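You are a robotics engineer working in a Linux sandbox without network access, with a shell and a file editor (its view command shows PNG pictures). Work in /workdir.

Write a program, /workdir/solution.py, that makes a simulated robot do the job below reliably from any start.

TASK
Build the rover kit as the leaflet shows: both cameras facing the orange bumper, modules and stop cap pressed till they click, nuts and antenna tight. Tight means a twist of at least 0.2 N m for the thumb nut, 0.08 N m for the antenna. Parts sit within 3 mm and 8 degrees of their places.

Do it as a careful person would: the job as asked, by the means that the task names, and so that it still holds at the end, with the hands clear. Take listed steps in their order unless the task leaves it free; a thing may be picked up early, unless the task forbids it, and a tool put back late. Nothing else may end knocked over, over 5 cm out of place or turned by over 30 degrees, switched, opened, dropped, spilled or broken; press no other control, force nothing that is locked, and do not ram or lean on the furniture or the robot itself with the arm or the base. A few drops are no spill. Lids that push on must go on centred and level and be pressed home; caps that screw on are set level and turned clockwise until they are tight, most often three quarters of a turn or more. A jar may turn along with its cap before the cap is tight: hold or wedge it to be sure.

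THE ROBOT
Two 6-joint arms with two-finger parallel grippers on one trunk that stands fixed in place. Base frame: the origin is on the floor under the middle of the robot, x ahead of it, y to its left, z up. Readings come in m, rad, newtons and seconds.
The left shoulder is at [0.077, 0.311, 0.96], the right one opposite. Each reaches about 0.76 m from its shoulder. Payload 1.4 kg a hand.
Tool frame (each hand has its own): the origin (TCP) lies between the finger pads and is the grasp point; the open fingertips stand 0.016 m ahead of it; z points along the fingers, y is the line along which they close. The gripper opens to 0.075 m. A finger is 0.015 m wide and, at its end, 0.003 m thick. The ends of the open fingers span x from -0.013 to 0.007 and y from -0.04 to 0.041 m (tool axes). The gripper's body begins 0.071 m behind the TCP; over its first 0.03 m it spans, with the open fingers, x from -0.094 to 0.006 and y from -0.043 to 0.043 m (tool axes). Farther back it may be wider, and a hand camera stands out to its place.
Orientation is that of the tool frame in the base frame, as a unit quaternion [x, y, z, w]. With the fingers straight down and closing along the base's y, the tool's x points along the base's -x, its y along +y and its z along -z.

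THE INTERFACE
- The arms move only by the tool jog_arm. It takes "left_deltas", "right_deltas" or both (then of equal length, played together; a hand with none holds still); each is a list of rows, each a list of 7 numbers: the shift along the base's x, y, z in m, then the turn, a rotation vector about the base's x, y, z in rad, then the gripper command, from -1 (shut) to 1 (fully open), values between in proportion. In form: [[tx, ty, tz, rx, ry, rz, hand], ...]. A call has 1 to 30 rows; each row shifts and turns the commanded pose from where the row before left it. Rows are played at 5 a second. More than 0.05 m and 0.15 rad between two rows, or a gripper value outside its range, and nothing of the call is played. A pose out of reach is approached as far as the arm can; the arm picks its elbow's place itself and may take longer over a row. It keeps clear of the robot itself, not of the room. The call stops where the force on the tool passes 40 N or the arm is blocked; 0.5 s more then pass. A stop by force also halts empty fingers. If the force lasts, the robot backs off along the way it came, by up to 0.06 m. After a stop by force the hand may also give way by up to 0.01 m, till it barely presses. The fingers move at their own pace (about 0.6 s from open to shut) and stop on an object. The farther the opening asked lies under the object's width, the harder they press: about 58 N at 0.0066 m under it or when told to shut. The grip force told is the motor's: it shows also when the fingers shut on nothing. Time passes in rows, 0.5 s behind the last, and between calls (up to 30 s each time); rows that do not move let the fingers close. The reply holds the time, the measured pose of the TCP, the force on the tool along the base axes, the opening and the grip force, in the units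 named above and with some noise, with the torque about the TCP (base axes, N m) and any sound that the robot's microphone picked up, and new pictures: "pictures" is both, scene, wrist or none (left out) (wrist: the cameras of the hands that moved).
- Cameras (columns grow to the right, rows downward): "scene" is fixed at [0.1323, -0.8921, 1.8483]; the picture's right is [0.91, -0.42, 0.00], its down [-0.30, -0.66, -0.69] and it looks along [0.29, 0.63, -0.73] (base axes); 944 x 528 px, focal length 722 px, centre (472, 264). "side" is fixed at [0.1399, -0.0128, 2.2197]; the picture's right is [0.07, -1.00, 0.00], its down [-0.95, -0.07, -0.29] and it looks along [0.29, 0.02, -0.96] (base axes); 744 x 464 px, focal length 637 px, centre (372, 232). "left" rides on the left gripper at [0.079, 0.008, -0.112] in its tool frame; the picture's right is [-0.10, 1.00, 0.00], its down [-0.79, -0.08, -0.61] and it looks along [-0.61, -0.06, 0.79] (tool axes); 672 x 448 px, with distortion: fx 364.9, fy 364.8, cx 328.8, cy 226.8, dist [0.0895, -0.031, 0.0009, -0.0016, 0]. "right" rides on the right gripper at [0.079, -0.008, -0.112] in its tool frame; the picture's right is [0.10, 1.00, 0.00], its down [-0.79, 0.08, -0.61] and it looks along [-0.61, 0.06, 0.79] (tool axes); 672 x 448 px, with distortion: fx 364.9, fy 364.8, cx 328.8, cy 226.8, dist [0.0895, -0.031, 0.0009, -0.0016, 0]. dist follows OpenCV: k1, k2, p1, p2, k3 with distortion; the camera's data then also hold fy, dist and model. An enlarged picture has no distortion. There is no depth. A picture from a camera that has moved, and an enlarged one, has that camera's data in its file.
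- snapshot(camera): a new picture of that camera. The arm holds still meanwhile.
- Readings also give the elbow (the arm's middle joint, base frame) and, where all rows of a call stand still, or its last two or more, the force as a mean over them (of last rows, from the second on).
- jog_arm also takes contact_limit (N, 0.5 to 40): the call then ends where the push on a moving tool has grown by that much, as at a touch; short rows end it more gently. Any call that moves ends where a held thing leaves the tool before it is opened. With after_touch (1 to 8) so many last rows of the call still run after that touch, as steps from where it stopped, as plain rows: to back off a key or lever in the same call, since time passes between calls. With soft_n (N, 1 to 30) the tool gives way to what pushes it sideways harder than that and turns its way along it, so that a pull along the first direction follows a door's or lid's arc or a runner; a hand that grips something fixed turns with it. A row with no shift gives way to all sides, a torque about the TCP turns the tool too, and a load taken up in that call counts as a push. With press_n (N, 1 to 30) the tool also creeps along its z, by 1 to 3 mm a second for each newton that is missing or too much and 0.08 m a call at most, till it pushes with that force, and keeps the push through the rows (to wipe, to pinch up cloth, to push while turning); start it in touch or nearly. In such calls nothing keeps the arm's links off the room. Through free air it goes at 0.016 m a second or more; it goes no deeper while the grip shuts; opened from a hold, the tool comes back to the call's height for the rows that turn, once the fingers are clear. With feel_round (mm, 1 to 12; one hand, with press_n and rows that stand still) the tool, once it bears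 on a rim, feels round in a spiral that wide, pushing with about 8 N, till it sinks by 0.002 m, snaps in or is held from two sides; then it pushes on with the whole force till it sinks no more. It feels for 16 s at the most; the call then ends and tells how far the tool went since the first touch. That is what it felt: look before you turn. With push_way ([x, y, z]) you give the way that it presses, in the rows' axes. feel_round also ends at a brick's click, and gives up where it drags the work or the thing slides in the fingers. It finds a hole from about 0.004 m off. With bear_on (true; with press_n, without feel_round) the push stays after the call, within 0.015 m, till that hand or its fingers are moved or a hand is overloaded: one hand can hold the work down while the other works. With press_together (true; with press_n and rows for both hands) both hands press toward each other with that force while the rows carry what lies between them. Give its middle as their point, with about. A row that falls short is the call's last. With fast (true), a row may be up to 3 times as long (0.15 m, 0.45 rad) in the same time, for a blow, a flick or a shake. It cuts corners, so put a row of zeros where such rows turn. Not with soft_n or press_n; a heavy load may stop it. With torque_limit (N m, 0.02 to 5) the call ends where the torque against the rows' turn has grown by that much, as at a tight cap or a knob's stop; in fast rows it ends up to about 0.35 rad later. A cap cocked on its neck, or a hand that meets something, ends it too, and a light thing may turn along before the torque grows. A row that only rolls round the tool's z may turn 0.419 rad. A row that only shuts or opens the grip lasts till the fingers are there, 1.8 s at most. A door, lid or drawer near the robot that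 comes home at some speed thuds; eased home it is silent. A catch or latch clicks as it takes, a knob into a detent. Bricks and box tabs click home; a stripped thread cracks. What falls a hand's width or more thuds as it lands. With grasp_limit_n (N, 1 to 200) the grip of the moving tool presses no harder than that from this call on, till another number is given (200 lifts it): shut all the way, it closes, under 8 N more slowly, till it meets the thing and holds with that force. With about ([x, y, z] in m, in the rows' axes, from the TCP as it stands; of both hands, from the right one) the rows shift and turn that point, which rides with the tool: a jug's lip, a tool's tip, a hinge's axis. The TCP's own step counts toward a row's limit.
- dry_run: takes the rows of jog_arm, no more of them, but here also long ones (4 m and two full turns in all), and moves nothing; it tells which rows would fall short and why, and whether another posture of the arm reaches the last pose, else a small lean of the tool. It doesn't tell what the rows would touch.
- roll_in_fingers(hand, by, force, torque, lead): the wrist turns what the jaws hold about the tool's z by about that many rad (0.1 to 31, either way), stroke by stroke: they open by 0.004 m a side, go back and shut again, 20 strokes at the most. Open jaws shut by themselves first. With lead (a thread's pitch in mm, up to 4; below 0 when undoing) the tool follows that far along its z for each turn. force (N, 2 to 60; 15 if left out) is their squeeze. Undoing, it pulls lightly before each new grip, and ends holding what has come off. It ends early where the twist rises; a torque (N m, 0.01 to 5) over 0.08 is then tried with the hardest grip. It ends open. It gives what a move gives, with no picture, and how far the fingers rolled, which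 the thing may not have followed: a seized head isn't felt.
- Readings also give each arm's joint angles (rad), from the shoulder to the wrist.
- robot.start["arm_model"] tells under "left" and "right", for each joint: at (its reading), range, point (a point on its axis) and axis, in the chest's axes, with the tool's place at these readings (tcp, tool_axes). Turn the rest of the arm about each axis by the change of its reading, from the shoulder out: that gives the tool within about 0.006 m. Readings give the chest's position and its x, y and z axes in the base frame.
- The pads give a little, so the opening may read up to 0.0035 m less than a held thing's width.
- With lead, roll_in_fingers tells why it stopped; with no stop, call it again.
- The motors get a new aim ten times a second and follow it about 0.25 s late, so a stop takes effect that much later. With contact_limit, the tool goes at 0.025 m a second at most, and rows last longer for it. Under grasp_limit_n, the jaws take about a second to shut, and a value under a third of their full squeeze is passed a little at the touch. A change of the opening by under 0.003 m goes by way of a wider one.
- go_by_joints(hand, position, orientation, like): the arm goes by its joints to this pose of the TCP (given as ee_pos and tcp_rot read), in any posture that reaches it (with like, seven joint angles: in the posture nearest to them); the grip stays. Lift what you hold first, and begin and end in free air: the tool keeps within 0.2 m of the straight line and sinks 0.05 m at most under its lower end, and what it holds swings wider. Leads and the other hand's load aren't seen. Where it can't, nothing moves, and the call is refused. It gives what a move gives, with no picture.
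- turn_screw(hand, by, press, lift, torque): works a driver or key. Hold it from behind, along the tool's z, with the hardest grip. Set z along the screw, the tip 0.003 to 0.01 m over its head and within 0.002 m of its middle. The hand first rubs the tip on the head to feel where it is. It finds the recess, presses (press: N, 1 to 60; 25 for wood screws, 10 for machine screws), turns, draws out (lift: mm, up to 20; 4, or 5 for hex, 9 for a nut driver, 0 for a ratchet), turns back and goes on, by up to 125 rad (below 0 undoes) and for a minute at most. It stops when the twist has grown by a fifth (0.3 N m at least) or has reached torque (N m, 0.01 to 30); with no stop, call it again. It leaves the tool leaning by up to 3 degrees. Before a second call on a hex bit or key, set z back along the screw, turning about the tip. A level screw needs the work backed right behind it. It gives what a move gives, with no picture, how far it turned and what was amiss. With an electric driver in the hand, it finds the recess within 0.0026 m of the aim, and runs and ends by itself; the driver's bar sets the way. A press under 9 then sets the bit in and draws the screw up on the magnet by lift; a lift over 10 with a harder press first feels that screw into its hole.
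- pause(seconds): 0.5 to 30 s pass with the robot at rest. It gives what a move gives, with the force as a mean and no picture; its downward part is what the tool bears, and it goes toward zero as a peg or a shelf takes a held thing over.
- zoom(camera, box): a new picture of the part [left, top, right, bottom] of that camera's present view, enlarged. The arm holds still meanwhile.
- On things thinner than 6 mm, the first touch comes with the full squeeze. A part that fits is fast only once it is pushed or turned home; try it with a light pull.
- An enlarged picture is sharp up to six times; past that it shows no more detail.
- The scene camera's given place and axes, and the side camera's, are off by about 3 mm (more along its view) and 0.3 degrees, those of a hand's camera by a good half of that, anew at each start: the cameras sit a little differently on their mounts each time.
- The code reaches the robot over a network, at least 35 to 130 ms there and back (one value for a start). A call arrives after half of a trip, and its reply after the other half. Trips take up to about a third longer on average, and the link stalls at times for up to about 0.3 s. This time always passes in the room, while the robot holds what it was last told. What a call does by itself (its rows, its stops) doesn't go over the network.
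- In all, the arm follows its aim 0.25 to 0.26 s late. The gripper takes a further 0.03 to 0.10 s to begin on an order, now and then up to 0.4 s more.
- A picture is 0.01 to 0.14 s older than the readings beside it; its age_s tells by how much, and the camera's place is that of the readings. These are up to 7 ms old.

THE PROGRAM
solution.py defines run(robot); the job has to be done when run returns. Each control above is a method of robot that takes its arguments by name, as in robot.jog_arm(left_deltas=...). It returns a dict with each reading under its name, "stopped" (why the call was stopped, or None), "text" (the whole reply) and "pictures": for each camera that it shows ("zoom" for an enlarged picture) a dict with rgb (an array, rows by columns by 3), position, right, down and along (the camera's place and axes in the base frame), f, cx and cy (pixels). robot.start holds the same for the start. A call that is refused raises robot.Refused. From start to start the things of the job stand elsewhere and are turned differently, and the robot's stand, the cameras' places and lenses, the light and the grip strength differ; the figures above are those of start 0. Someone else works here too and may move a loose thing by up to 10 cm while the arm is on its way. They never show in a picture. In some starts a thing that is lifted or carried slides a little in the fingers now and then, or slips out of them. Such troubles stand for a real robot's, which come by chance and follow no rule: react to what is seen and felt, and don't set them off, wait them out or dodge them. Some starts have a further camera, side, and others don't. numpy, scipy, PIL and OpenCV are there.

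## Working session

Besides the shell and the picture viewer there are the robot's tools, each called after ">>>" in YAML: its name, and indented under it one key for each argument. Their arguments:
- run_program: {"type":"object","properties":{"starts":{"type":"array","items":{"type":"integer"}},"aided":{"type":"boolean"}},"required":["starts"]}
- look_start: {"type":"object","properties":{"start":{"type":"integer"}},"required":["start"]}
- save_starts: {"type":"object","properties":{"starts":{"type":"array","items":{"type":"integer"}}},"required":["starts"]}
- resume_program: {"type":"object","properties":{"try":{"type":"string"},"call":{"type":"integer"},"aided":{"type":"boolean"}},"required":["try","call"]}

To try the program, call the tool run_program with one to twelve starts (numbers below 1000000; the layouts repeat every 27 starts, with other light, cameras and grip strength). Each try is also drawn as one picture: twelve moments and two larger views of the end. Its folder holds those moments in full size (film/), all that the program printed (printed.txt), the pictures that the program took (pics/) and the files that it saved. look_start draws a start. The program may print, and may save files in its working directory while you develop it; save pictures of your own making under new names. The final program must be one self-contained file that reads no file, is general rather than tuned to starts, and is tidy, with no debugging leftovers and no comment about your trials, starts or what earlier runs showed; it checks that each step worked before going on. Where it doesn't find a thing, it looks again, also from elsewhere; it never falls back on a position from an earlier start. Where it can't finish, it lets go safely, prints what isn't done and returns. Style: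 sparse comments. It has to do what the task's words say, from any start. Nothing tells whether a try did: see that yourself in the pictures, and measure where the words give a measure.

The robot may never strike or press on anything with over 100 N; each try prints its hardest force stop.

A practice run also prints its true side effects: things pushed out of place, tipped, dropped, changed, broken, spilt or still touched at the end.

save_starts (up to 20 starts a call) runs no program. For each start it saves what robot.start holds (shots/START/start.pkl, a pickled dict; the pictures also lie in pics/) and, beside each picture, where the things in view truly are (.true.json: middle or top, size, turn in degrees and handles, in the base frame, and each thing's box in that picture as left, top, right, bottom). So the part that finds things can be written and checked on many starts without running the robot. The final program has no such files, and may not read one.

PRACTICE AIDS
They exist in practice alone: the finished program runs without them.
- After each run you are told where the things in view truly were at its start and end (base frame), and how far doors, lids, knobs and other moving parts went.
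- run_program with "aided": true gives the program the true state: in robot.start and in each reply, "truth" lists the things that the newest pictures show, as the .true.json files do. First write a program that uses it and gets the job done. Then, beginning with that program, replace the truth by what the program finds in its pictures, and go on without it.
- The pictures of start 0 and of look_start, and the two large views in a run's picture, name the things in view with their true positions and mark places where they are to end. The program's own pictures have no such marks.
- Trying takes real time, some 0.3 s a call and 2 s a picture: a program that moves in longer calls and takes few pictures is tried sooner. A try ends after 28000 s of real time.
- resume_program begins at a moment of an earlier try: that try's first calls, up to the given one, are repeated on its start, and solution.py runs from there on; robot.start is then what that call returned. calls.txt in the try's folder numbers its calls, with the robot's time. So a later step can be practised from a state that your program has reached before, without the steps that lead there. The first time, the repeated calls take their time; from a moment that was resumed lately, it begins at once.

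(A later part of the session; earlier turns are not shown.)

```bash
cd /workdir; cat src/c_vision.py src/d_arm.py
```

```text
# ---------------------------------------------------------------- pictures and fitting

def camera_pose(pic):
    u, _, vt = np.linalg.svd(np.c_[pic['right'], pic['down'], pic['along']])
    return pose(pic['position'], u @ vt)


class View:
    """An enlarged picture (these have no distortion), and the frame of the camera that took it."""

    def __init__(self, pic, frame, gain=1.0):
        self.frame, self.f, self.rgb = frame, float(pic['f']), pic['rgb']
        self.centre = np.array([pic['cx'], pic['cy']]) - 0.5
        self.size = np.array(self.rgb.shape[1::-1])
        self.image = cv2.GaussianBlur(np.float32(self.rgb * np.float32(gain)), (0, 0), 0.6)
        self.slopes = {}

    def balance(self):
        """The gain that gives the bench its usual colour, or None if too little of it shows."""
        grid = np.stack(np.meshgrid(np.linspace(0.42, 0.8, 40), np.linspace(-0.5, 0.45, 90), [BENCH]), -1).reshape(-1, 3)
        uv, z = self.project(grid)
        uv = uv[self.inside(uv) & (z > 0.05)]
        if len(uv) < 300:
            return None
        rgb = sample(self.image, uv[None])[0]
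        t = tone_of(rgb)
        green = t[:, 1] - (t[:, 0] + t[:, 2]) / 2
        bench = (green > 0.05) & (green < 0.3) & (t.mean(1) > 4.3) & (t[:, 1] - t[:, 0] > -0.06)
        return (np.array(GREEN) / np.median(rgb[bench], 0)).astype(np.float32) if bench.sum() > 150 else None

    def project(self, X):
        c = apply(inv(self.frame.T), X)
        return self.f * c[..., :2] / np.maximum(c[..., 2:], 1e-3) + self.centre, c[..., 2]

    def rays(self, uv):
        return unit(np.c_[(uv - self.centre) / self.f, np.ones(len(uv))]) @ self.frame.T[:3, :3].T

    def inside(self, uv):
        return ((uv > 3) & (uv < self.size - 4)).all(-1)

    def slope(self, blur):
        if blur not in self.slopes:
            soft = cv2.GaussianBlur(tone_of(self.image), (0, 0), blur)
            self.slopes[blur] = [blur * 2.5 * g for g in np.gradient(soft, axis=(1, 0))]
        return self.slopes[blur]


def sample(image, uv):
    uv = uv.astype(np.float32)
    return cv2.remap(image, uv[..., 0], uv[..., 1], cv2.INTER_LINEAR, borderMode=cv2.BORDER_REPLICATE)


def hue_first(d):
    """A difference of tones with its brightness, which shading changes, played down."""
    return d - 0.55 * d.mean(-1, keepdims=True)


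def strength(step, expect):
    """From 0 to 1: how well steps of tone across edges agree with the expected ones."""
    size = np.linalg.norm(step, axis=-1)
    sure = np.clip((np.linalg.norm(expect, axis=-1) - 0.15) / 0.25, 0, 1)
    agree = np.clip(0.3 + (unit(hue_first(step)) * unit(expect)).sum(-1), 0.03, 1)
    return size ** 2 / (size ** 2 + (0.12 + 0.2 * sure) ** 2) * (0.6 * (1 - sure) + sure * agree)


class Edges:
    """The visible edge points of one body in one view."""

    def __init__(self, view, body, scene, gap=4.0):
        self.view, self.body = view, body
        T, eye = body.T, view.frame.T[:3, 3]
        P, W = body.model.outline(apply(inv(T), eye))
        X = apply(T, P)
        uv, z = view.project(X)
        along = view.project(X + MM * W @ T[:3, :3].T)[0] - uv
        scale = view.f * MM / np.maximum(z, 1e-3)
        length = np.linalg.norm(along, axis=1)
        keep = (z > 0.03) & view.inside(uv) & (length > 0.15 * scale)
        share = np.cumsum(np.where(keep, np.minimum(1, 2 * length / gap), 0))
        keep &= np.diff(np.floor(np.r_[0, share + 1e-6])) > 0
        self.points = P[keep]
        if not keep.any():
            return
        uv, scale, along = uv[keep], scale[keep], unit(along[keep])
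        normal = along[:, ::-1] * (-1, 1)
        others = [b for b in scene if b is not body] + [body]
        seen = cast(others, eye, view.rays(uv), 0.25 * MM)[0] > np.linalg.norm(X[keep] - eye, axis=1) - 0.2 * MM
        self.points, uv, self.normal, self.scale = self.points[seen], uv[seen], normal[seen], scale[seen]
        aside = self.normal * np.maximum(1.0, 0.6 * self.scale)[:, None]
        rays = view.rays(np.vstack([uv - aside, uv + aside]))
        _, tone, which = cast(others, eye, rays)
        ground = eye + rays * ((BENCH - eye[2]) / np.minimum(rays[:, 2], -1e-6))[:, None]
        tone[(which < 0) & (ground[:, 0] > 0.4) & (ground[:, 0] < 0.8)] = tone_of(np.array(GREEN))
        n = len(uv)
        self.expect = hue_first(np.nan_to_num(tone[n:] - tone[:n]))
        self.border = which[:n] != which[n:]

    def __len__(self):
        return len(self.points)

    def place(self):
        return self.view.project(apply(self.body.T, self.points))[0]

    def jacobian(self):
        """How the points move in the picture with a twist of the body: n x 2 x 6."""
        T = inv(self.view.frame.T) @ self.body.T
        c = apply(T, self.points)
        a = self.view.f / c[:, 2, None, None] * (T[:2, :3] - (c[:, :2] / c[:, 2:])[:, :, None] * T[2, :3])
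        return np.concatenate([a, np.cross(self.points[:, None], a)], axis=2)

    def measure(self, reach):
        """Notes the likeliest edges within reach pixels across each point."""
        self.start = self.place()
        s = np.arange(-reach - 2, reach + 3.0)
        line = self.start[:, None] + s[:, None] * self.normal[:, None]
        along = (self.normal[:, ::-1] * (1, -1))[:, None]
        rgb = sum(sample(self.view.image, line + k * along) for k in (-1.5, 0, 1.5)) / 3
        tone = tone_of(rgb)
        good = strength(tone[:, 2:] - tone[:, :-2], self.expect[:, None] * 0.999)[:, 1:-1]
        rise = np.linalg.norm(rgb[:, 2:] - rgb[:, :-2], axis=2)
        a, b, c = rise[:, :-2], rise[:, 1:-1], rise[:, 2:]
        good = np.where((b >= a) & (b > c) & self.view.inside(line[:, 2:-2]), good, 0)
        where = s[2:-2] + 0.5 * (a - c) / np.minimum(a - 2 * b + c, -1e-6)
        best = np.argsort(-good, axis=1)[:, :5]
        self.found, self.good = np.take_along_axis(where, best, 1), np.take_along_axis(good, best, 1)

    def match(self, slack):
        """Offsets to the measured edges, how far each is believed, and their noise."""
        noise = np.hypot(0.5, 0.25 * self.scale)
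        d = self.found - ((self.place() - self.start) * self.normal).sum(1)[:, None]
        w = self.good * np.exp(-0.5 * np.minimum(d ** 2 / (noise ** 2 + slack ** 2)[:, None], 60))
        total = w.sum(1)
        return (w * d).sum(1) / (total + 1e-12), total / (total + 0.12), noise

    def evidence(self, slack):
        """Information on the body's pose, capped for the errors that all of its edges share."""
        d, weight, noise = self.match(slack)
        J = (self.jacobian() * self.normal[:, :, None]).sum(1)
        w = 0.3 * weight / (noise ** 2 + 0.3 * slack ** 2)
        H, g = J.T @ (w[:, None] * J), J.T @ (w * d)
        middle = self.points.mean(0)
        sight = apply(inv(self.body.T), self.view.frame.T[:3, 3]) - middle
        size = np.ptp(self.points, axis=0).max() + 5 * MM
        bias = 0.06 * MM + 0.1 * MM / self.scale.mean()
        A = adjoint(pose(middle)) * np.r_[[bias] * 3, [2 * bias / size] * 3]
        depth = np.r_[sight, 0, 0, 0] * 2 * bias / size
        cap = np.linalg.inv(np.eye(6) + H @ (A @ A.T + np.outer(depth, depth)))
        return cap @ H, cap @ g

    def support(self):
        return self.match(0.6)[1]


def search(belief, edges, tries=1200):
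    """Coarse alignment: draws errors in the directions that show most, and keeps to the best."""
    stride = max(1, sum(map(len, edges)) // 250)
    moves = [e.jacobian()[::stride] @ belief.relative(e.body, e.view.frame) for e in edges]
    total = sum(map(len, moves))
    J = np.concatenate(moves).reshape(2 * total, -1) / np.sqrt(total)
    size, ways = np.linalg.eigh(J @ belief.P @ J.T)
    main = np.flatnonzero(size > 1.2 ** 2)[-7:]
    if size[-1] < 2.5 ** 2:
        return np.zeros(len(belief.P))
    basis = belief.P @ J.T @ ways[:, main] / np.sqrt(size[main])
    moves = [m @ basis for m in moves]
    rng = np.random.default_rng(0)
    draws, width = 1.3 * rng.normal(size=(tries * len(main) // 6, len(main))), 1.0
    draws[0] = 0
    for _ in range(5):
        score = -0.002 * (draws ** 2).sum(1)
        for e, m in zip(edges, moves):
            normal = e.normal[::stride]
            reach = width * np.sqrt((m ** 2).sum((1, 2)).mean())
            blur = min((1.5, 2.5, 4.0, 6.0), key=lambda b: abs(b - reach / 5))
            uv = e.place()[::stride] + (draws @ m.reshape(-1, len(main)).T).reshape(len(draws), -1, 2)
            gx, gy = (sample(g, uv) for g in e.view.slope(blur))
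            across = gx * normal[:, :1] + gy * normal[:, 1:]
            skew = np.abs(gx * normal[:, 1:] - gy * normal[:, :1]).sum(-1) / (np.abs(across).sum(-1) + 1e-3)
            score += (strength(across, e.expect[::stride]) / (1 + 4 * skew ** 2) * e.view.inside(uv)).sum(1) / total
        best = draws[np.argsort(-score)[:12]]
        width *= 0.5
        n = 50 * len(main)
        draws = best[rng.integers(0, 12, n)] + rng.normal(size=(n, len(main))) * width * 0.6
        draws[:12] = best
    return basis @ best[0]


def fit(belief, views, bodies, scene, tries=1200):
    """Updates the belief so that the bodies' edges lie on those in the views; returns the edges."""
    def gather():
        return [e for e in (Edges(v, b, scene) for v in views for b in bodies) if len(e) > 5]

    edges = gather()
    if not edges:
        return []
    P, x = belief.P, search(belief, edges, tries)
    belief.nudge(x)
    for span in (8, 4):
        edges = gather() if x.any() else edges
        for e in edges:
            e.measure(span)
        maps = [belief.relative(e.body, e.view.frame) for e in edges]
        for slack in np.geomspace(span / 2.5, 0.4, 5):
            H, g = np.zeros_like(P), np.zeros(len(P))
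            for e, A in zip(edges, maps):
                h, b = e.evidence(slack)
                H += A.T @ h @ A
                g += A.T @ b
            s = np.flatnonzero(np.diag(H))
            K = P[:, s] @ np.linalg.inv(np.eye(len(s)) + H[np.ix_(s, s)] @ P[np.ix_(s, s)])
            step = K @ (g + H @ x)[s] - x
            belief.nudge(step)
            x = x + step
    P = P - K @ H[s] @ P
    belief.P = (P + P.T) / 2
    return edges


def support(edges, body=None):
    """The share of outline points that lie on an edge of the picture, and their number."""
    values = [e.support()[e.border] for e in edges if body is None or e.body is body]
    values = np.concatenate(values) if values else np.zeros(0)
    return (values.mean() if len(values) else 0.0), len(values)


class Camera:
    def __init__(self, name, pic, frame):
        self.name, self.frame, self.f = name, frame, pic['f']
        self.centre, self.size = np.array([pic['cx'], pic['cy']]), np.array(pic['rgb'].shape[1::-1])
        self.dist, self.gain = pic.get('dist', (0, 0)), None

    def box(self, point, size):
        """The part of the picture that shows a ball of this size round a point."""
        c = apply(inv(self.frame.T), point)
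        xy = c[:2] / max(c[2], 0.02)
        r = min(xy @ xy, 1.5)
        half = self.size / 2 / np.clip(self.size[1] * max(c[2], 0.02) / (self.f * size), 1, 6)
        uv = np.clip(self.centre + self.f * xy * (1 + self.dist[0] * r + self.dist[1] * r * r), half, self.size - half)
        return [int(round(x)) for x in (*(uv - half), *(uv + half))]


# ---------------------------------------------------------------- finding things on the bench

ROUND = ('short spacer', 'long spacer', 'nut', 'lidar', 'stop cap', 'antenna')
CELL = 2.5 * MM
PLAN = np.stack(np.meshgrid(np.arange(0.33, 0.88, CELL), np.arange(-0.56, 0.58, CELL), indexing='ij'), -1)

# colour, its tolerance in hue and brightness, the height, length and width (mm; no width: round) of its face, its foot
LOOKS = {
    'base': (BLACK, 0.10, 0.36, 45, 190, None, 0),
    'plywood deck': (WOOD, 0.12, 0.3, 21, 185, None, 16),
    'top deck': (SLATE, 0.07, 0.18, 21, 185, None, 16),
    'rack': (WOOD, 0.14, 0.35, 8, 380, 48, 0),
    'battery': (YELLOW, 0.25, 0.35, 26, 70, 38, 0),
    'computer': (LEAF, 0.16, 0.45, 26, 76, 50, 0),
    'driver': (RED, 0.3, 0.45, 16, 50, 34, 0),
    'stereo camera': (SILVER, 0.045, 0.9, 26, 88, 24, 0),
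    'lidar': (BLUE, 0.22, 0.45, 42, 48, None, 0),
    'stop cap': (RED, 0.3, 0.45, 20, 31, None, 0),
    'nut': (BRASS, 0.25, 0.45, 16, 26, None, 0),
    'short spacer': (BLUE, 0.25, 0.5, 28, 20, None, 0),
    'long spacer': (SILVER, 0.06, 0.5, 42, 20, None, 0),
    'antenna': (BLACK, 0.12, 0.35, 25, 18, None, 0),
    'mast': (WHITE, 0.06, 0.25, 100, 40, 22, 0),
}


def likeness(tone, name):
    colour, hue, light = LOOKS[name][:3]
    d = tone - tone_of(np.array(colour))
    level = d.mean(-1)
    return np.exp(-0.5 * (((d - level[..., None]) ** 2).sum(-1) / hue ** 2 + (level / light) ** 2))


def candidates(views, name, known, count=8):
    """Poses on the bench where colour and outline suit the thing and no known part shows, best first."""
    height, long, wide, foot = LOOKS[name][3:]
    X = np.dstack([PLAN, np.full(PLAN.shape[:2], BENCH + height * MM)])
    like = np.zeros(PLAN.shape[:2], np.float32)
    for view in views:
        uv, z = view.project(X)
        seen = view.inside(uv) & (z > 0.05)
        like[seen] = likeness(tone_of(sample(view.image, uv)), name)[seen]
        seen &= like > 0.03
        like[seen] *= cast(known, view.frame.T[:3, 3], view.rays(uv[seen]), -MM)[2] < 0
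    n = int((long / 2 + 30) * MM / CELL)
    a, b = np.mgrid[-n:n + 1, -n:n + 1] * CELL / MM
    yaws = np.radians(np.arange(-180, 0, 3 if name == 'rack' else 10) if wide else [-90])
    yaws = yaws[np.abs(yaws + np.pi / 2) < 0.5] if name == 'rack' else yaws
    scores = []
    for yaw in yaws:
        u, v = a * np.cos(yaw) + b * np.sin(yaw), b * np.cos(yaw) - a * np.sin(yaw)
        out = np.maximum(np.abs(u) - long / 2, np.abs(v) - wide / 2) if wide else np.hypot(u, v) - long / 2
        inner, ring = out < 0, (out > 2) & (out < 22)
        scores.append(cv2.filter2D(like.astype(np.float32), -1, (inner / inner.sum() - ring / ring.sum()).astype(np.float32)))
    best, at = np.max(scores, 0) * np.where((PLAN[..., 0] < 0.81) & (PLAN[..., 1] > -0.43), 1, 0.3), np.argmax(scores, 0)
    found = []
    for _ in range(count):
        i, j = np.unravel_index(np.argmax(best), best.shape)
        if best[i, j] < 0.06:
            break
        found.append(flat(*PLAN[i, j], BENCH + foot * MM, yaws[at[i, j]]))
        best[np.linalg.norm(PLAN - PLAN[i, j], axis=2) < min(0.75 * long, 60) * MM] = 0
    return found


# ---------------------------------------------------------------- the arms

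# With all joints at zero the upper arm stands upright and the fingers point ahead.
JOINT_STEPS = np.array([[0, 0, 0], [0.02, 0, 0], [0, 0, 0.264], [0.245, 0, 0.06], [0.0739, 0, 0], [0, 0, 0]])
JOINT_AXES = np.array([[0, 0, 1], [0, 1, 0], [0, 1, 0], [0, 1, 0], [0, 0, 1], [1, 0, 0]], float)
AHEAD = np.array([[0, 0, 1], [0, 1, 0], [-1, 0, 0]], float)
WRIST = np.array([-0.044, 0, -0.1664])
LOWEST = np.array([-1.6, -1.535, -1.25, -1.535, -1.535, -2.059])
HIGHEST = np.array([1.6, 2.059, 1.483, 1.535, 1.535, 2.059])
STIFFNESS = np.array([80, 80, 80, 10, 10, 10.0])
FRICTION = np.array([2.0, 7.2, 4.5, 4.4, 3.2, 3.0]) * 1e-3
FLEX = np.array([0, 1.0, 0.5, 4.5, 8.5, 0]) * 1e-3
OFFSETS = np.array([8, 8, 10, 32, 28, 65]) * 1e-3
USUAL = np.array([0, 0.75, -0.3, 1.12, 0, 0])
PLAY = 2.1e-3
OPEN = 0.075
MOST_OFF = spread(8, 12, 1.5, 1.5)
LIMBS = (Model().box(0, 0, 80, 90, -40, 305, FINGER, ''),
         Model().hull([(x, y, z + h) for x, z in ((-40, 20), (275, 60)) for y in (-35, 35) for h in (-35, 35)], FINGER),
         Model().box(38, 0, 135, 70, -30, 75, FINGER, ''))


def aim(heading, tilt, roll=0.0):
    """Tool orientation: fingers tilted from straight down toward a heading, then rolled."""
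    return turn((0, 0, heading)) @ turn((0, np.pi / 2 - tilt, 0)) @ AHEAD @ turn((0, 0, roll))


def links(q):
    """The frame of each link at its joint, from the arm's root."""
    T, frames = np.eye(4), []
    for step, axis, angle in zip(JOINT_STEPS, JOINT_AXES, q):
        T = T @ pose(step, turn(axis * angle))
        frames.append(T)
    return np.array(frames)


def forward(q):
    """The tool's pose, and each joint's point and axis."""
    frames = links(q)
    return frames[-1] @ pose(-AHEAD @ WRIST, AHEAD), frames[:, :3, 3], np.einsum('nij,nj->ni', frames[:, :3, :3], JOINT_AXES)


def jacobian(q):
    T, points, axes = forward(q)
    return np.vstack([np.cross(axes, T[:3, 3] - points).T, axes.T])


def inverse(T):
    """Joint angles with the elbow up; it is straight for a pose out of reach."""
    w = apply(T, WRIST)
    heading = np.arctan2(w[1], w[0])
    R = turn((0, 0, -heading)) @ T[:3, :3] @ AHEAD.T
    pitch, side = np.arctan2(-R[2, 0], R[0, 0]), np.arcsin(np.clip(R[1, 0], -1, 1))
    pitch += 2 * np.pi * (pitch < -np.pi / 2)
    r, z = np.hypot(w[0], w[1]) - 0.02 - 0.0739 * np.cos(pitch), w[2] + 0.0739 * np.sin(pitch)
    upper, fore = 0.264, np.hypot(0.245, 0.06)
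    c = (r * r + z * z - upper ** 2 - fore ** 2) / (2 * upper * fore)
    bend = np.arccos(np.clip(c, -1, 1))
    shoulder = np.arctan2(r, z) - np.arctan2(fore * np.sin(bend), upper + fore * np.cos(bend))
    elbow = bend - np.arctan2(0.245, 0.06)
    return np.array([heading, shoulder, elbow, pitch - shoulder - elbow, side, np.arctan2(-R[1, 2], R[1, 1])])


def sag(q):
    T, points, axes = forward(q)
    return FLEX * (np.cross(apply(T, (-0.035, 0, -0.1)) - points, -7.85 * UP) * axes).sum(1)


def gap(A, B):
    """The shift and the rotation vector, in base axes, that lead from one pose to another."""
    return np.r_[B[:3, 3] - A[:3, 3], rotvec(B[:3, :3] @ A[:3, :3].T)]


def displaced(T, d):
    return pose(T[:3, 3] + d[:3], turn(d[3:]) @ T[:3, :3])


def steps(A, B, step, angle=0.12):
    d = gap(A, B)
    n = int(max(1, np.ceil(np.linalg.norm(d[:3]) / step), np.ceil(np.linalg.norm(d[3:]) / angle)))
    return [between(A, B, (i + 1) / n) for i in range(n)]


class Flange(Frame):
    """The tool's place by the joints; its errors are the joints' offsets."""

    def __init__(self, root):
        super().__init__(parent=root)
        self.offsets = np.zeros(6)

    def bend(self, angles):
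        self.angles = angles
        self.local = forward(angles + self.offsets)[0]
        self.gain = adjoint(pose(R=self.local[:3, :3].T)) @ jacobian(angles + self.offsets)

    def nudge(self, d):
        self.offsets = self.offsets + d
        self.bend(self.angles)


class Hand:
    def __init__(self, side, start, belief):
        self.side, self.belief, self.sign = side, belief, 1 if side == 'left' else -1
        self.origin = pose(np.array(start['chest position']) + (0.06, 0.3 * self.sign, 0))
        self.root = Frame(self.origin.copy())
        self.flange = Flange(self.root)
        self.tool = Body('gripper', None, parent=self.flange)
        self.q, self.play, self.held, self.span = None, 0.0, None, 0.0
        self.note(start)
        self.mount = inv(self.origin @ forward(self.q)[0]) @ camera_pose(start['pictures'][side])
        self.camera = Frame(self.mount.copy(), self.tool)
        self.grip = OPEN
        self.stopped()
        self.mistrust(1)
        belief.loosen(self.camera, spread(1.5, 1.5, 0.18, 0.18))
        belief.loosen(self.tool, spread(0.4, 0.4, 0.12, 0.12))

    @property
    def T(self):
        return self.tool.T

    def mistrust(self, scale):
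        """Allows for offsets in the joints. They turn the tool, but hardly shift it in the usual posture."""
        A = np.diag(OFFSETS * (1, 1, 1, scale, scale, scale ** 0.5))
        self.belief.widen([self.root, self.flange], np.vstack([-jacobian(USUAL)[:3] @ A, np.zeros((3, 6)), A]))
        self.belief.loosen(self.root, spread(2.5 * scale, 2 * scale, 0.5, 0.2), axes=self.origin @ pose(forward(USUAL)[0][:3, 3]))

    def note(self, reply):
        """Takes in the readings; the pose refines the coarser joint angles."""
        def read(name):
            return np.array(reply[f'{self.side}_{name}'])

        q = read('joint angles')[[0, 1, 3, 4, 5, 6]] - (0, 0, np.pi / 2, 0, np.pi / 2, 0)
        q *= (-self.sign, 1, 1, 1, self.sign, -self.sign)
        weight = np.array([5, 5, 5, 0.4, 0.4, 0.4])
        J = weight[:, None] * jacobian(q)
        d = gap(self.origin @ forward(q)[0], pose(read('ee_pos'), Rotation.from_quat(read('tcp_rot')).as_matrix()))
        self.moved(q + np.linalg.solve(J.T @ J + np.eye(6), J.T @ (weight * d)))
        self.width = float(read('grip_width'))
        self.tool.model = gripper_model(round(self.width, 3))

    def moved(self, q):
        if self.q is not None:
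            self.play = np.clip(self.play - (q - self.q)[0], -PLAY, PLAY)
            way = np.abs(q - self.q).max()
            if way > 0.003:
                keep = np.exp(-way / 0.6)
                self.tool.local = twist(keep * untwist(self.tool.local))
                self.belief.loosen(self.tool, np.sqrt(1 - keep ** 2) * spread(0.5, 0.5, 0.12, 0.12), keep)
                self.belief.loosen(self.tool, np.r_[np.zeros(5), 0.3 * PLAY], axes=self.origin)
        self.q = q
        self.flange.bend(q + sag(q) + (self.play, 0, 0, 0, 0, 0))

    def joints(self, T):
        """The joint angles that truly put the tool there, and the room left to their limits."""
        true = inverse(inv(self.root.T) @ T @ inv(self.tool.local))
        q = true - self.flange.offsets
        q = q - sag(q)
        return q, min((q - LOWEST).min(), (HIGHEST - q).min(), true[2] - LOWEST[2]) - 0.02

    def shape(self, T=None, width=None):
        """The arm and what it holds as solids: as it stands, or with the tool at T."""
        q = self.q if T is None else self.joints(T)[0]
        T = self.T if T is None else T
        bodies = [Body('gripper', gripper_model(round(self.width if width is None else width, 3)), T)]
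        bodies += [Body('limb', m, self.origin @ frame) for m, frame in zip(LIMBS, links(q)[1:])]
        return bodies + ([Body(self.held.name, self.held.model, T @ self.held.local)] if self.held else [])

    def orders(self, path, push=None, paced=True):
        """Poses to command along a path, ahead of it by friction, by play and by what loads (force, torque) bend."""
        last, play, orders = self.q + (self.play, 0, 0, 0, 0, 0), self.play, []
        for T, load in zip(path, np.broadcast_to(0.0 if push is None else push, (len(path), 6))):
            q = self.joints(T)[0]
            if self.held:
                weight = 9.81 * MASS[self.held.name] * UP
                load = load + np.r_[weight, np.cross(apply(T @ self.held.local, self.held.model.middle) - T[:3, 3], weight)]
            self.lead = np.clip(self.lead + (q - last) / 0.001, -1, 1)
            play = np.clip(play - (q - last)[0] * PLAY / 0.001, -PLAY, PLAY)
            self.aimed = q - (play, 0, 0, 0, 0, 0)
            ahead = self.aimed + self.lead * FRICTION + jacobian(q).T @ load / STIFFNESS
            # An outstretched arm sways if its elbow has to hurry.
            n = 1 + int(paced * abs(q - last)[2] / np.interp(min(q[2], last[2]), (-0.85, -0.2), (0.055, 0.25)))
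            orders += [displaced(forward(ahead + (last - q) * i / n)[0], -self.offset) for i in range(n)][::-1]
            last = q
        return orders

    def rows(self, orders):
        """Rows for a list of poses to command; a number among them sets the grip."""
        rows = []
        for order in orders:
            if np.isscalar(order):
                self.grip, order = order, self.order
            d = gap(self.order, order)
            n = int(max(1, np.ceil(np.linalg.norm(d[:3]) / 0.0495), np.ceil(np.linalg.norm(d[3:]) / 0.148)))
            rows += [[*map(float, d / n), float(np.clip(2 * self.grip / OPEN - 1, -1, 1))]] * n
            self.order = order
        return rows

    def learn(self):
        """After a move through free air: how far the tool comes to rest off its orders."""
        miss = gap(forward(self.aimed)[0], forward(self.q)[0])
        self.offset = np.clip(self.offset + np.interp(self.q[2], (-1.05, -0.75), (0.15, 0.45)) * miss, -MOST_OFF, MOST_OFF)

    def stopped(self):
        self.order, self.offset, self.lead = forward(self.q)[0], np.zeros(6), np.zeros(6)
```

```bash
cd /workdir; cat src/e_rig.py src/f_grips.py
```

```text
# ---------------------------------------------------------------- looking and moving

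class Failed(Exception):
    pass


class NoWay(Failed):
    """The arm has no clear way to its goal."""


class Lost(Failed):
    """A part is not where it was thought to be."""

    def __init__(self, part, how='is not where it was'):
        super().__init__(f'the {part.name} {how}')


TABLE = Body('bench', Model().box(700, 0, 630, 2400, 680, 740, None, ''))


@lru_cache(None)
def surroundings(right=-440, left=560):
    """Where other things lie: behind the kit, and beyond these bounds (mm) on its two sides."""
    model = Model().box(620, right - 300, 470, 600, 740, 785, None, '').box(620, left + 240, 470, 480, 740, 800, None, '')
    return Body('surroundings', model.box(960, 0, 260, 2400, 740, 1050, None, ''))


class Rig:
    def __init__(self, robot):
        self.robot, self.belief, self.parts = robot, Belief(), []
        start = robot.start
        self.hands = [Hand(side, start, self.belief) for side in ('left', 'right')]
        self.left, self.right = self.hands
        self.cameras = {h.side: Camera(h.side, start['pictures'][h.side], h.camera) for h in self.hands}
        for name in ('scene', 'side'):
            if name in start['pictures']:
                frame = Frame(camera_pose(start['pictures'][name]))
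                self.belief.loosen(frame, spread(3, 5, 0.3, 0.3))
                self.cameras[name] = Camera(name, start['pictures'][name], frame)
        self.clicked, self.resting, self.stop = False, True, None

    def other(self, hand):
        return self.right if hand is self.left else self.left

    def named(self, name, index=0):
        return [b for b in self.parts if b.name == name][index]

    def holder(self, part):
        return next((h for h in self.hands if h.held is part), None)

    def scene(self):
        return self.parts + [b for h in self.hands for b in [h.tool] + h.shape()[1:4]]

    def obstacles(self, hand, ignore=()):
        ys = [round(b.local[1, 3] / MM, -1) for b in self.parts if b.parent is None]
        fixed = [TABLE, surroundings(min(-440, min(ys) - 50), max(560, max(ys) + 90))]
        return [b for b in self.parts + fixed if b is not hand.held and b not in ignore]

    def picture(self, name, point, size):
        camera = self.cameras[name]
        if not self.resting:
            self.call('pause', seconds=0.5)
        pic = self.listen(self.robot.zoom(camera=name, box=camera.box(point, size)))['pictures']['zoom']
        for hand in self.hands:
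            if hand.side == name:
                hand.moved(inverse(inv(hand.origin) @ camera_pose(pic) @ inv(hand.mount)))
        if camera.gain is None:
            camera.gain = View(pic, camera.frame).balance()
        return View(pic, camera.frame, 1.0 if camera.gain is None else camera.gain)

    def listen(self, reply):
        for line in reply['text'].splitlines():
            for sound in re.findall('snap|click|pop', line) if line.startswith('heard') else []:
                self.clicked = sound != 'pop'
        return reply

    def call(self, name, **arguments):
        reply = self.listen(getattr(self.robot, name)(**arguments))
        self.resting = name == 'pause'
        for hand in self.hands:
            hand.note(reply)
        return reply

    def play(self, orders, **options):
        """Sends orders ({hand: list}); gives False if the robot stopped on the way."""
        rows = {hand: hand.rows(o) for hand, o in orders.items()}
        n = max(map(len, rows.values()))
        for r in rows.values():
            r += [[0.0] * 6 + r[-1][6:]] * (n - len(r))
        for i in range(0, n, 30):
            self.stop = self.call('jog_arm', **{f'{h.side}_deltas': r[i:i + 30] for h, r in rows.items()}, **options)['stopped']
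            if self.stop:
                for hand in rows:
                    hand.stopped()
                if any(hand.held for hand in rows):
                    self.call('pause', seconds=0.6)
                break
        for hand in self.hands:
            if hand.held and hand.grip == 0 and hand.width < min(0.4 * hand.span, 0.004):
                part, hand.held = hand.held, None
                self.belief.attach(part, None)
                raise Lost(part, 'slipped out')
        return not self.stop

    def follow(self, hand, path, push=None, **options):
        done = self.play({hand: hand.orders(path, push)}, **options)
        if done and push is None:
            hand.learn()
        return done

    def move(self, hand, goal, step=0.02):
        return self.follow(hand, steps(hand.T, goal, step))

    def settle(self, hand, goal, within=0.6 * MM, tries=4):
        for _ in range(tries):
            d = gap(hand.T, goal)
            if np.linalg.norm(d[:3] * (1, 1, 0.5)) < within and np.linalg.norm(d[3:]) < 12 * within:
                break
            self.move(hand, goal)

    def grip(self, hand, width, force=200):
        hand.grip = width
        return self.play({hand: [hand.order]}, grasp_limit_n=force)

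    def room(self, hand, T, width=None, ignore=(), most=0.02):
        shape = hand.shape(T, width)
        return clearance(shape[:1] + shape[2:], self.obstacles(hand, ignore), most)

    def apart(self, hand, T):
        return clearance(hand.shape(T), self.other(hand).shape(), 0.05)

    def route(self, hand, goal, width, margin):
        """Waypoints from where the hand stands to a pose, clear of everything; None if there is no way."""
        start, others = hand.T, self.other(hand).shape()
        ends = [(T[:3, 3], self.room(hand, T, w), self.apart(hand, T)) for T, w in ((start, hand.width), (goal, width))]
        least = min(0.03, hand.joints(start)[1] - 0.005)

        def free(T):
            far = [np.linalg.norm(T[:3, 3] - end[0]) for end in ends]
            room, apart = (min(k * margin, *(end[k] + 0.2 * max(0, d - 0.02) for end, d in zip(ends, far))) - MM for k in (1, 2))
            wide = max(width, hand.width) if min(far) > 0.05 else hand.width if far[0] < far[1] else width
            return (hand.joints(T)[1] > least and self.room(hand, T, wide, most=room) >= room
                    and clearance(hand.shape(T), others, apart) >= apart)

        def clear(A, B):
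            path = steps(A, B, 0.012, 0.08)
            return all(free(T) for k in (0, 4, 2, 6, 1, 5, 3, 7) for T in path[::-1][k::8])

        nodes = []
        for T in (start, goal):
            offsets = [(-back, 0, up) for up in (0, 0.025, 0.05, 0.09, 0.14, 0.2) for back in (0, 0.04, 0.09, 0.16) if up or back]
            offsets += [(ahead, side, up) for up in (0.01, 0.1) for ahead, side in ((0, -0.03), (0, 0.03), (0.03, 0))]
            nodes += [shifted(T, turn(heading_of(T) * UP) @ d) for d in offsets]
        for heading in np.radians([-30, -5, 20]) * hand.sign:
            for far, high in ((0.33, 0.0), (0.45, 0.05), (0.5, 0.12)):
                nodes.append(pose(apply(hand.origin, (far * np.cos(heading), far * np.sin(heading), high)), aim(heading, 2 * far - 0.1)))
        nodes = [start, goal] + [T for T in nodes if hand.joints(T)[1] > 0.1]
        places, ways = np.array([T[:3, 3] for T in nodes]), np.array([T[:3, :3].ravel() for T in nodes])
        turns = cdist(ways, ways)
        cost = np.where(turns < 2.6, cdist(places, places) + 0.05 * turns + 0.03, np.inf)
        good = {0, 1}
        for _ in range(900):
            before = dijkstra(cost, indices=1, return_predecessors=True)[1]
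            if before[0] < 0:
                return None
            chain = [0]
            while chain[-1] != 1:
                chain.append(before[chain[-1]])
            for item in chain + list(zip(chain, chain[1:])):
                if item not in good:
                    if not (clear(nodes[item[0]], nodes[item[1]]) if isinstance(item, tuple) else free(nodes[item])):
                        cost[item] = cost.T[item] = np.inf
                        break
                    good.add(item)
            else:
                return [nodes[i] for i in chain]

    def travel(self, hand, goal, width=None, again=True):
        width = hand.width if width is None else width
        for margin in (0.018, 0.010, 0.005) if self.apart(hand, goal) > 0.012 else ():
            route = self.route(hand, goal, width, margin)
            if route:
                break
        else:
            raise NoWay('no clear way for the arm')
        path = []
        for A, B in zip(route, route[1:]):
            n = len(steps(A, B, 1.8 * margin, 0.1)) + 1
            s = (np.arange(n) + 1) / n
            path += [between(A, B, k) for k in 0.55 * s + 0.45 * (1 - np.cos(np.pi * s)) / 2]
        orders = hand.orders(path)
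        if abs(width - hand.width) > 0.002:
            old, half, new = ([(0.012 - self.room(hand, T, w, most=0.012)) ** 2 for T in path] for w in np.linspace(hand.width, width, 3))
            k = min(range(1, len(path) + 1), key=lambda k: sum(old[:k]) + sum(half[max(0, k - 2):k]) + sum(new[max(0, k - 2):]))
            orders.insert(k, width)
        if self.play({hand: orders}):
            return hand.learn()
        if not again or 'left the tool' not in self.stop:
            raise Failed('the arm was stopped')
        self.travel(hand, goal, width, False)

    def viewpoint(self, hand, point, distance, heading, elevation):
        """The tool pose at which the hand's camera sees a point, just clear of the fingertips."""
        R = aim(heading, np.pi / 2 - elevation - 24 * DEG)
        sight = turn((0, 0, heading)) @ (np.cos(elevation), 0, -np.sin(elevation))
        return pose(point - distance * sight - R @ hand.mount[:3, 3], R)

    def bearing(self, hand, point):
        return np.arctan2(point[1] - hand.origin[1, 3], point[0] - hand.origin[0, 3])


# ---------------------------------------------------------------- grips and seats

TIP = np.array([7, 0, 16]) * MM
TILTS = np.radians([44, 48, 40, 52, 36, 55, 32, 58, 28, 62, 24, 66, 16, 8])

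# where the fingertips go on each part (x, y, z in mm), its width there, and the tool's heading on it
GRIPS = {
    'battery': [((0, 0, 13), 70, 90)],
    'driver': [((0, 0, 3), 50, 90)],
    'short spacer': [((0, 0, 18), 18, 90)],
    'long spacer': [((0, 0, 26), 18, 90)],
    'plywood deck': [((x, 4, 8), 3, 90) for x in (-40.5, 40.5)],
    'stereo camera': [((x, 0, z), 24, h) for x, z in ((0, 6), (-15, 6), (15, 6), (-30, 11), (30, 11)) for h in (0, 180)],
    'computer': [((x, 0, 14.5), 50, h) for x in (0, -15, 15) for h in (0, 180)],
    'top deck': [((0, -40, 7), 28, h) for h in (90, 70, 110, 50, 130)],
    'nut': [((0, 0, 3.5), 26, 90)],
    'lidar': [((0, 0, 5), 54, 90), ((0, 0, 11), 54, 90), ((0, 0, 24), 51, 90)],
    'stop cap': [((0, 0, 8), 30, 90)],
    'mast': [((0, 0, 48), 14, h) for h in (90, 0, 180)] + [((0, 0, 85), w, h) for w, h in ((40, 90), (22, 0), (22, 180))],
    'antenna': [((0, 0, 21), 16, 90)],
}

# the part that carries it, its places there (mm), and how far above them it begins to go on
SEATS = {
    'driver': ('base', [(0, 30, 50)], 6.5),
    'battery': ('base', [(0, -35, 50)], 8.5),
    'short spacer': ('base', [(x, y, 50) for x, y in POSTS], 110),
    'plywood deck': ('base', [(0, 0, 86)], 74),
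    'stereo camera': ('plywood deck', [(0, -63.8, 5)], 7),
    'computer': ('plywood deck', [(0, 20, 5)], 12),
    'long spacer': ('base', [(x, y, 91) for x, y in POSTS], 69),
    'top deck': ('base', [(0, 0, 141)], 19),
    'nut': ('base', [(x, y, 145.5) for x, y in POSTS], 14.5),
    'stop cap': ('top deck', [(0, 26, 6)], 6.3),
    'lidar': ('top deck', [(0, -40, 5)], 11),
    'antenna': ('top deck', [(46, 40, 8.8)], 7.2),
    'mast': ('top deck', [(-46, 40, 5)], 17.7),
}
CLICKS = ('driver', 'stereo camera', 'lidar', 'stop cap')
# the squeeze (N) with which it is run down, and the twist (N m) that makes it tight
THREADS = {'nut': (20, 0.42), 'antenna': (18, 0.15)}
SEATED = {'nut': 0.8 * MM, 'antenna': 0.6 * MM}


def hold_for(point, heading, tilt):
    """A part's pose in the tool's frame, with the fingertips just past a point of it."""
    R = aim(heading, tilt)
    return inv(pose((np.array(point) + 3 * np.array([np.cos(heading), np.sin(heading), 0])) * MM - R @ TIP, R))


def heading_of(T):
    return np.arctan2(-T[0, 1], T[1, 1])


def opening(width):
    return min(OPEN, width + (14 if width > 5 * MM else 10) * MM)


@lru_cache(None)
def holds(name, model, tilt):
    """The ways to hold a part at this tilt in which only the pads touch it, each with the width gripped."""
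    ways = [(hold_for(point, heading * DEG, tilt), width * MM) for point, width, heading in GRIPS[name]]
    return [(hold, width) for hold, width in ways
            if all(clearance([Body('gripper', gripper_model(round(w, 3), tips), inv(hold))], [Body(name, model)]) > MM
                   for w, tips in ((opening(width), True), (width + MM, False)))]


class Planner(Rig):
    def ease(self, hand, T, width, part, enough=0.0):
        """Up to 1: how much room the joints, the fingertips and the rest of the arm have there."""
        q, room = hand.joints(T)
        ease = min(1.0, room / 0.35, (q[2] / DEG + 67) / 18)
        others = self.obstacles(hand, [part])
        for tips, room in ((False, 9 * MM), (True, 2.4 * MM)):
            if ease > enough:
                ease = min(ease, clearance([Body('gripper', gripper_model(round(width, 3), tips), T)], others, room) / room)
        return ease

    def stance(self, hand, part, hold, T, rise, width, enough=0.0):
        """The easiest tool pose at which the held part stands at T, and can rise from there."""
        poses = [T @ inv(hold)]
        if part.name in ROUND:
            swing = self.bearing(hand, T[:3, 3]) - heading_of(poses[0])
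            poses = [swung(poses[0], T[:3, 3], (swing + a * DEG) * UP) for a in (0, 12, -12, 24, -24, 36, -36, 50, -50, 65, -65)]
        best = enough, None
        for G in poses:
            if best[0] > 0.97:
                break
            ease = 1.0
            for z in (rise, 0, rise / 2):
                ease = min(ease, self.ease(hand, shifted(G, z * UP), width, part, best[0])) if ease > best[0] else ease
            if ease > best[0] + 0.02 * (best[1] is not None):
                best = ease, G
        return best

    def plan(self, part, goal, rise, least=0.1):
        """The best way to carry a part there: ease, hand, the tool's pose at the part, and the width gripped."""
        best = least, None, None, None
        for tilt in TILTS:
            handy = 1 - 0.6 * abs(tilt - TILTS[0])
            for hand in self.hands:
                for hold, width in holds(part.name, part.model, tilt):
                    enough = (best[0] + 0.02) / handy
                    there, G = self.stance(hand, part, hold, goal, rise, min(opening(width), width + 3 * MM), enough)
                    if G is not None:
                        here, G = self.stance(hand, part, hold, part.T, 0.055, opening(width), enough)
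                    if G is not None:
                        best = handy * min(here, there), hand, G, width
        return best

    def ease_from(self, part, T, goal, rise, least):
        home = part.local
        part.put(T)
        ease = self.plan(part, goal, rise, least)[0]
        part.local = home
        return ease

    def touch(self, hand, paths, part, width, others=()):
        """The easiest way to set the fingertips on a point that rides on a part through these poses."""
        best = 0.0, None
        for point, poses in paths:
            for tilt in np.radians([28, 36, 44, 52, 58, 64]):
                for swing in np.radians([0, -15, 15, -30, 30]):
                    R = aim(self.bearing(hand, point) + swing, tilt)
                    path = [T @ inv(poses[0]) @ pose(point - R @ TIP, R) for T in poses]
                    ease = min(0.75, clearance(hand.shape(path[0], 0.03), others, 0.03) / 0.03)
                    for T in path[::-max(1, len(path) // 3)] + path[:1]:
                        for z in (0.004, 0.03):
                            ease = min(ease, self.ease(hand, shifted(T, z * UP), width, part, best[0])) if ease > best[0] else ease
                    if ease > best[0] + 0.03:
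                        best = ease, path
        return best

    def arc(self, hand, part, T):
        """Tool poses of the widest clockwise stroke round an upright part at T, if possible with the elbow well bent."""
        point, width = GRIPS[part.name][0][:2]
        best = []
        for least, elbow in ((0.55, -44), (0.4, -50), (0.3, -55)):
            for tilt in np.radians([44, 50, 56, 60, 64, 68]):
                run = []
                for heading in self.bearing(hand, T[:3, 3]) + np.radians(np.arange(80, -81, -4)):
                    G = pose(T[:3, 3]) @ inv(hold_for(point, heading, tilt))
                    free = hand.joints(G)[0][2] > elbow * DEG and self.ease(hand, G, opening(width * MM), part, least) > least
                    run = run + [G] if free else []
                    best = max(best, run, key=len)
            if len(best) > 10:
                break
        return best[::2]

    def visible(self, part, T, eye, arms=()):
        """The share of a part at T that shows from a point."""
        marks = apply(T, part.model.points[::max(1, len(part.model.points) // 60)]) - eye
        depth = cast([b for b in self.parts if b is not part] + list(arms), eye, unit(marks))[0]
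        return np.mean(depth > np.linalg.norm(marks, axis=1) - MM)

    def vantage(self, hand, part, poses):
        """A pose from which this hand sees a part well while the other takes it through these tool poses."""
        worker = self.other(hand)
        busy = [b for T in poses for b in worker.shape(T)]
        T = poses[-1] @ inv(worker.T) @ part.T if worker.held is part else part.T
        point, screens = apply(T, (0, 0, 0.005)), worker.shape(poses[-1])[:4]
        across = unit(point - (poses[-1] @ worker.mount)[:3, 3])
        options = [hand.T] + [self.viewpoint(hand, point, distance, self.bearing(hand, point) - hand.sign * swing * DEG, rise * DEG)
                              for distance in (0.3, 0.38, 0.46) for swing in (-15, 0, 15, 30, 45, 60) for rise in (14, 25, 38)]
        scored = []
        for V in options:
            eye = V @ hand.mount
            sight = apply(inv(eye), point)
            if hand.joints(V)[1] > 0.15 and np.abs(sight[:2]).max() < 0.35 * sight[2]:
                seen = self.visible(part, T, eye[:3, 3], screens + hand.shape(V)[:1])
                angle = np.linalg.norm(np.cross(across, unit(point - eye[:3, 3])))
                scored.append((seen * angle / sight[2] ** 0.3 * (1.15 if V is options[0] else 1), V))
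        for _, V in sorted(scored, key=lambda s: -s[0]):
            if self.room(hand, V) > 0.018 and clearance(hand.shape(V), busy, 0.05) > 0.04:
                return V
        return self.rest(hand)

    def rest(self, hand):
        return pose(hand.origin[:3, 3] + (0.3, 0.06 * hand.sign, 0.0), aim(0.2 * hand.sign, 30 * DEG))
```

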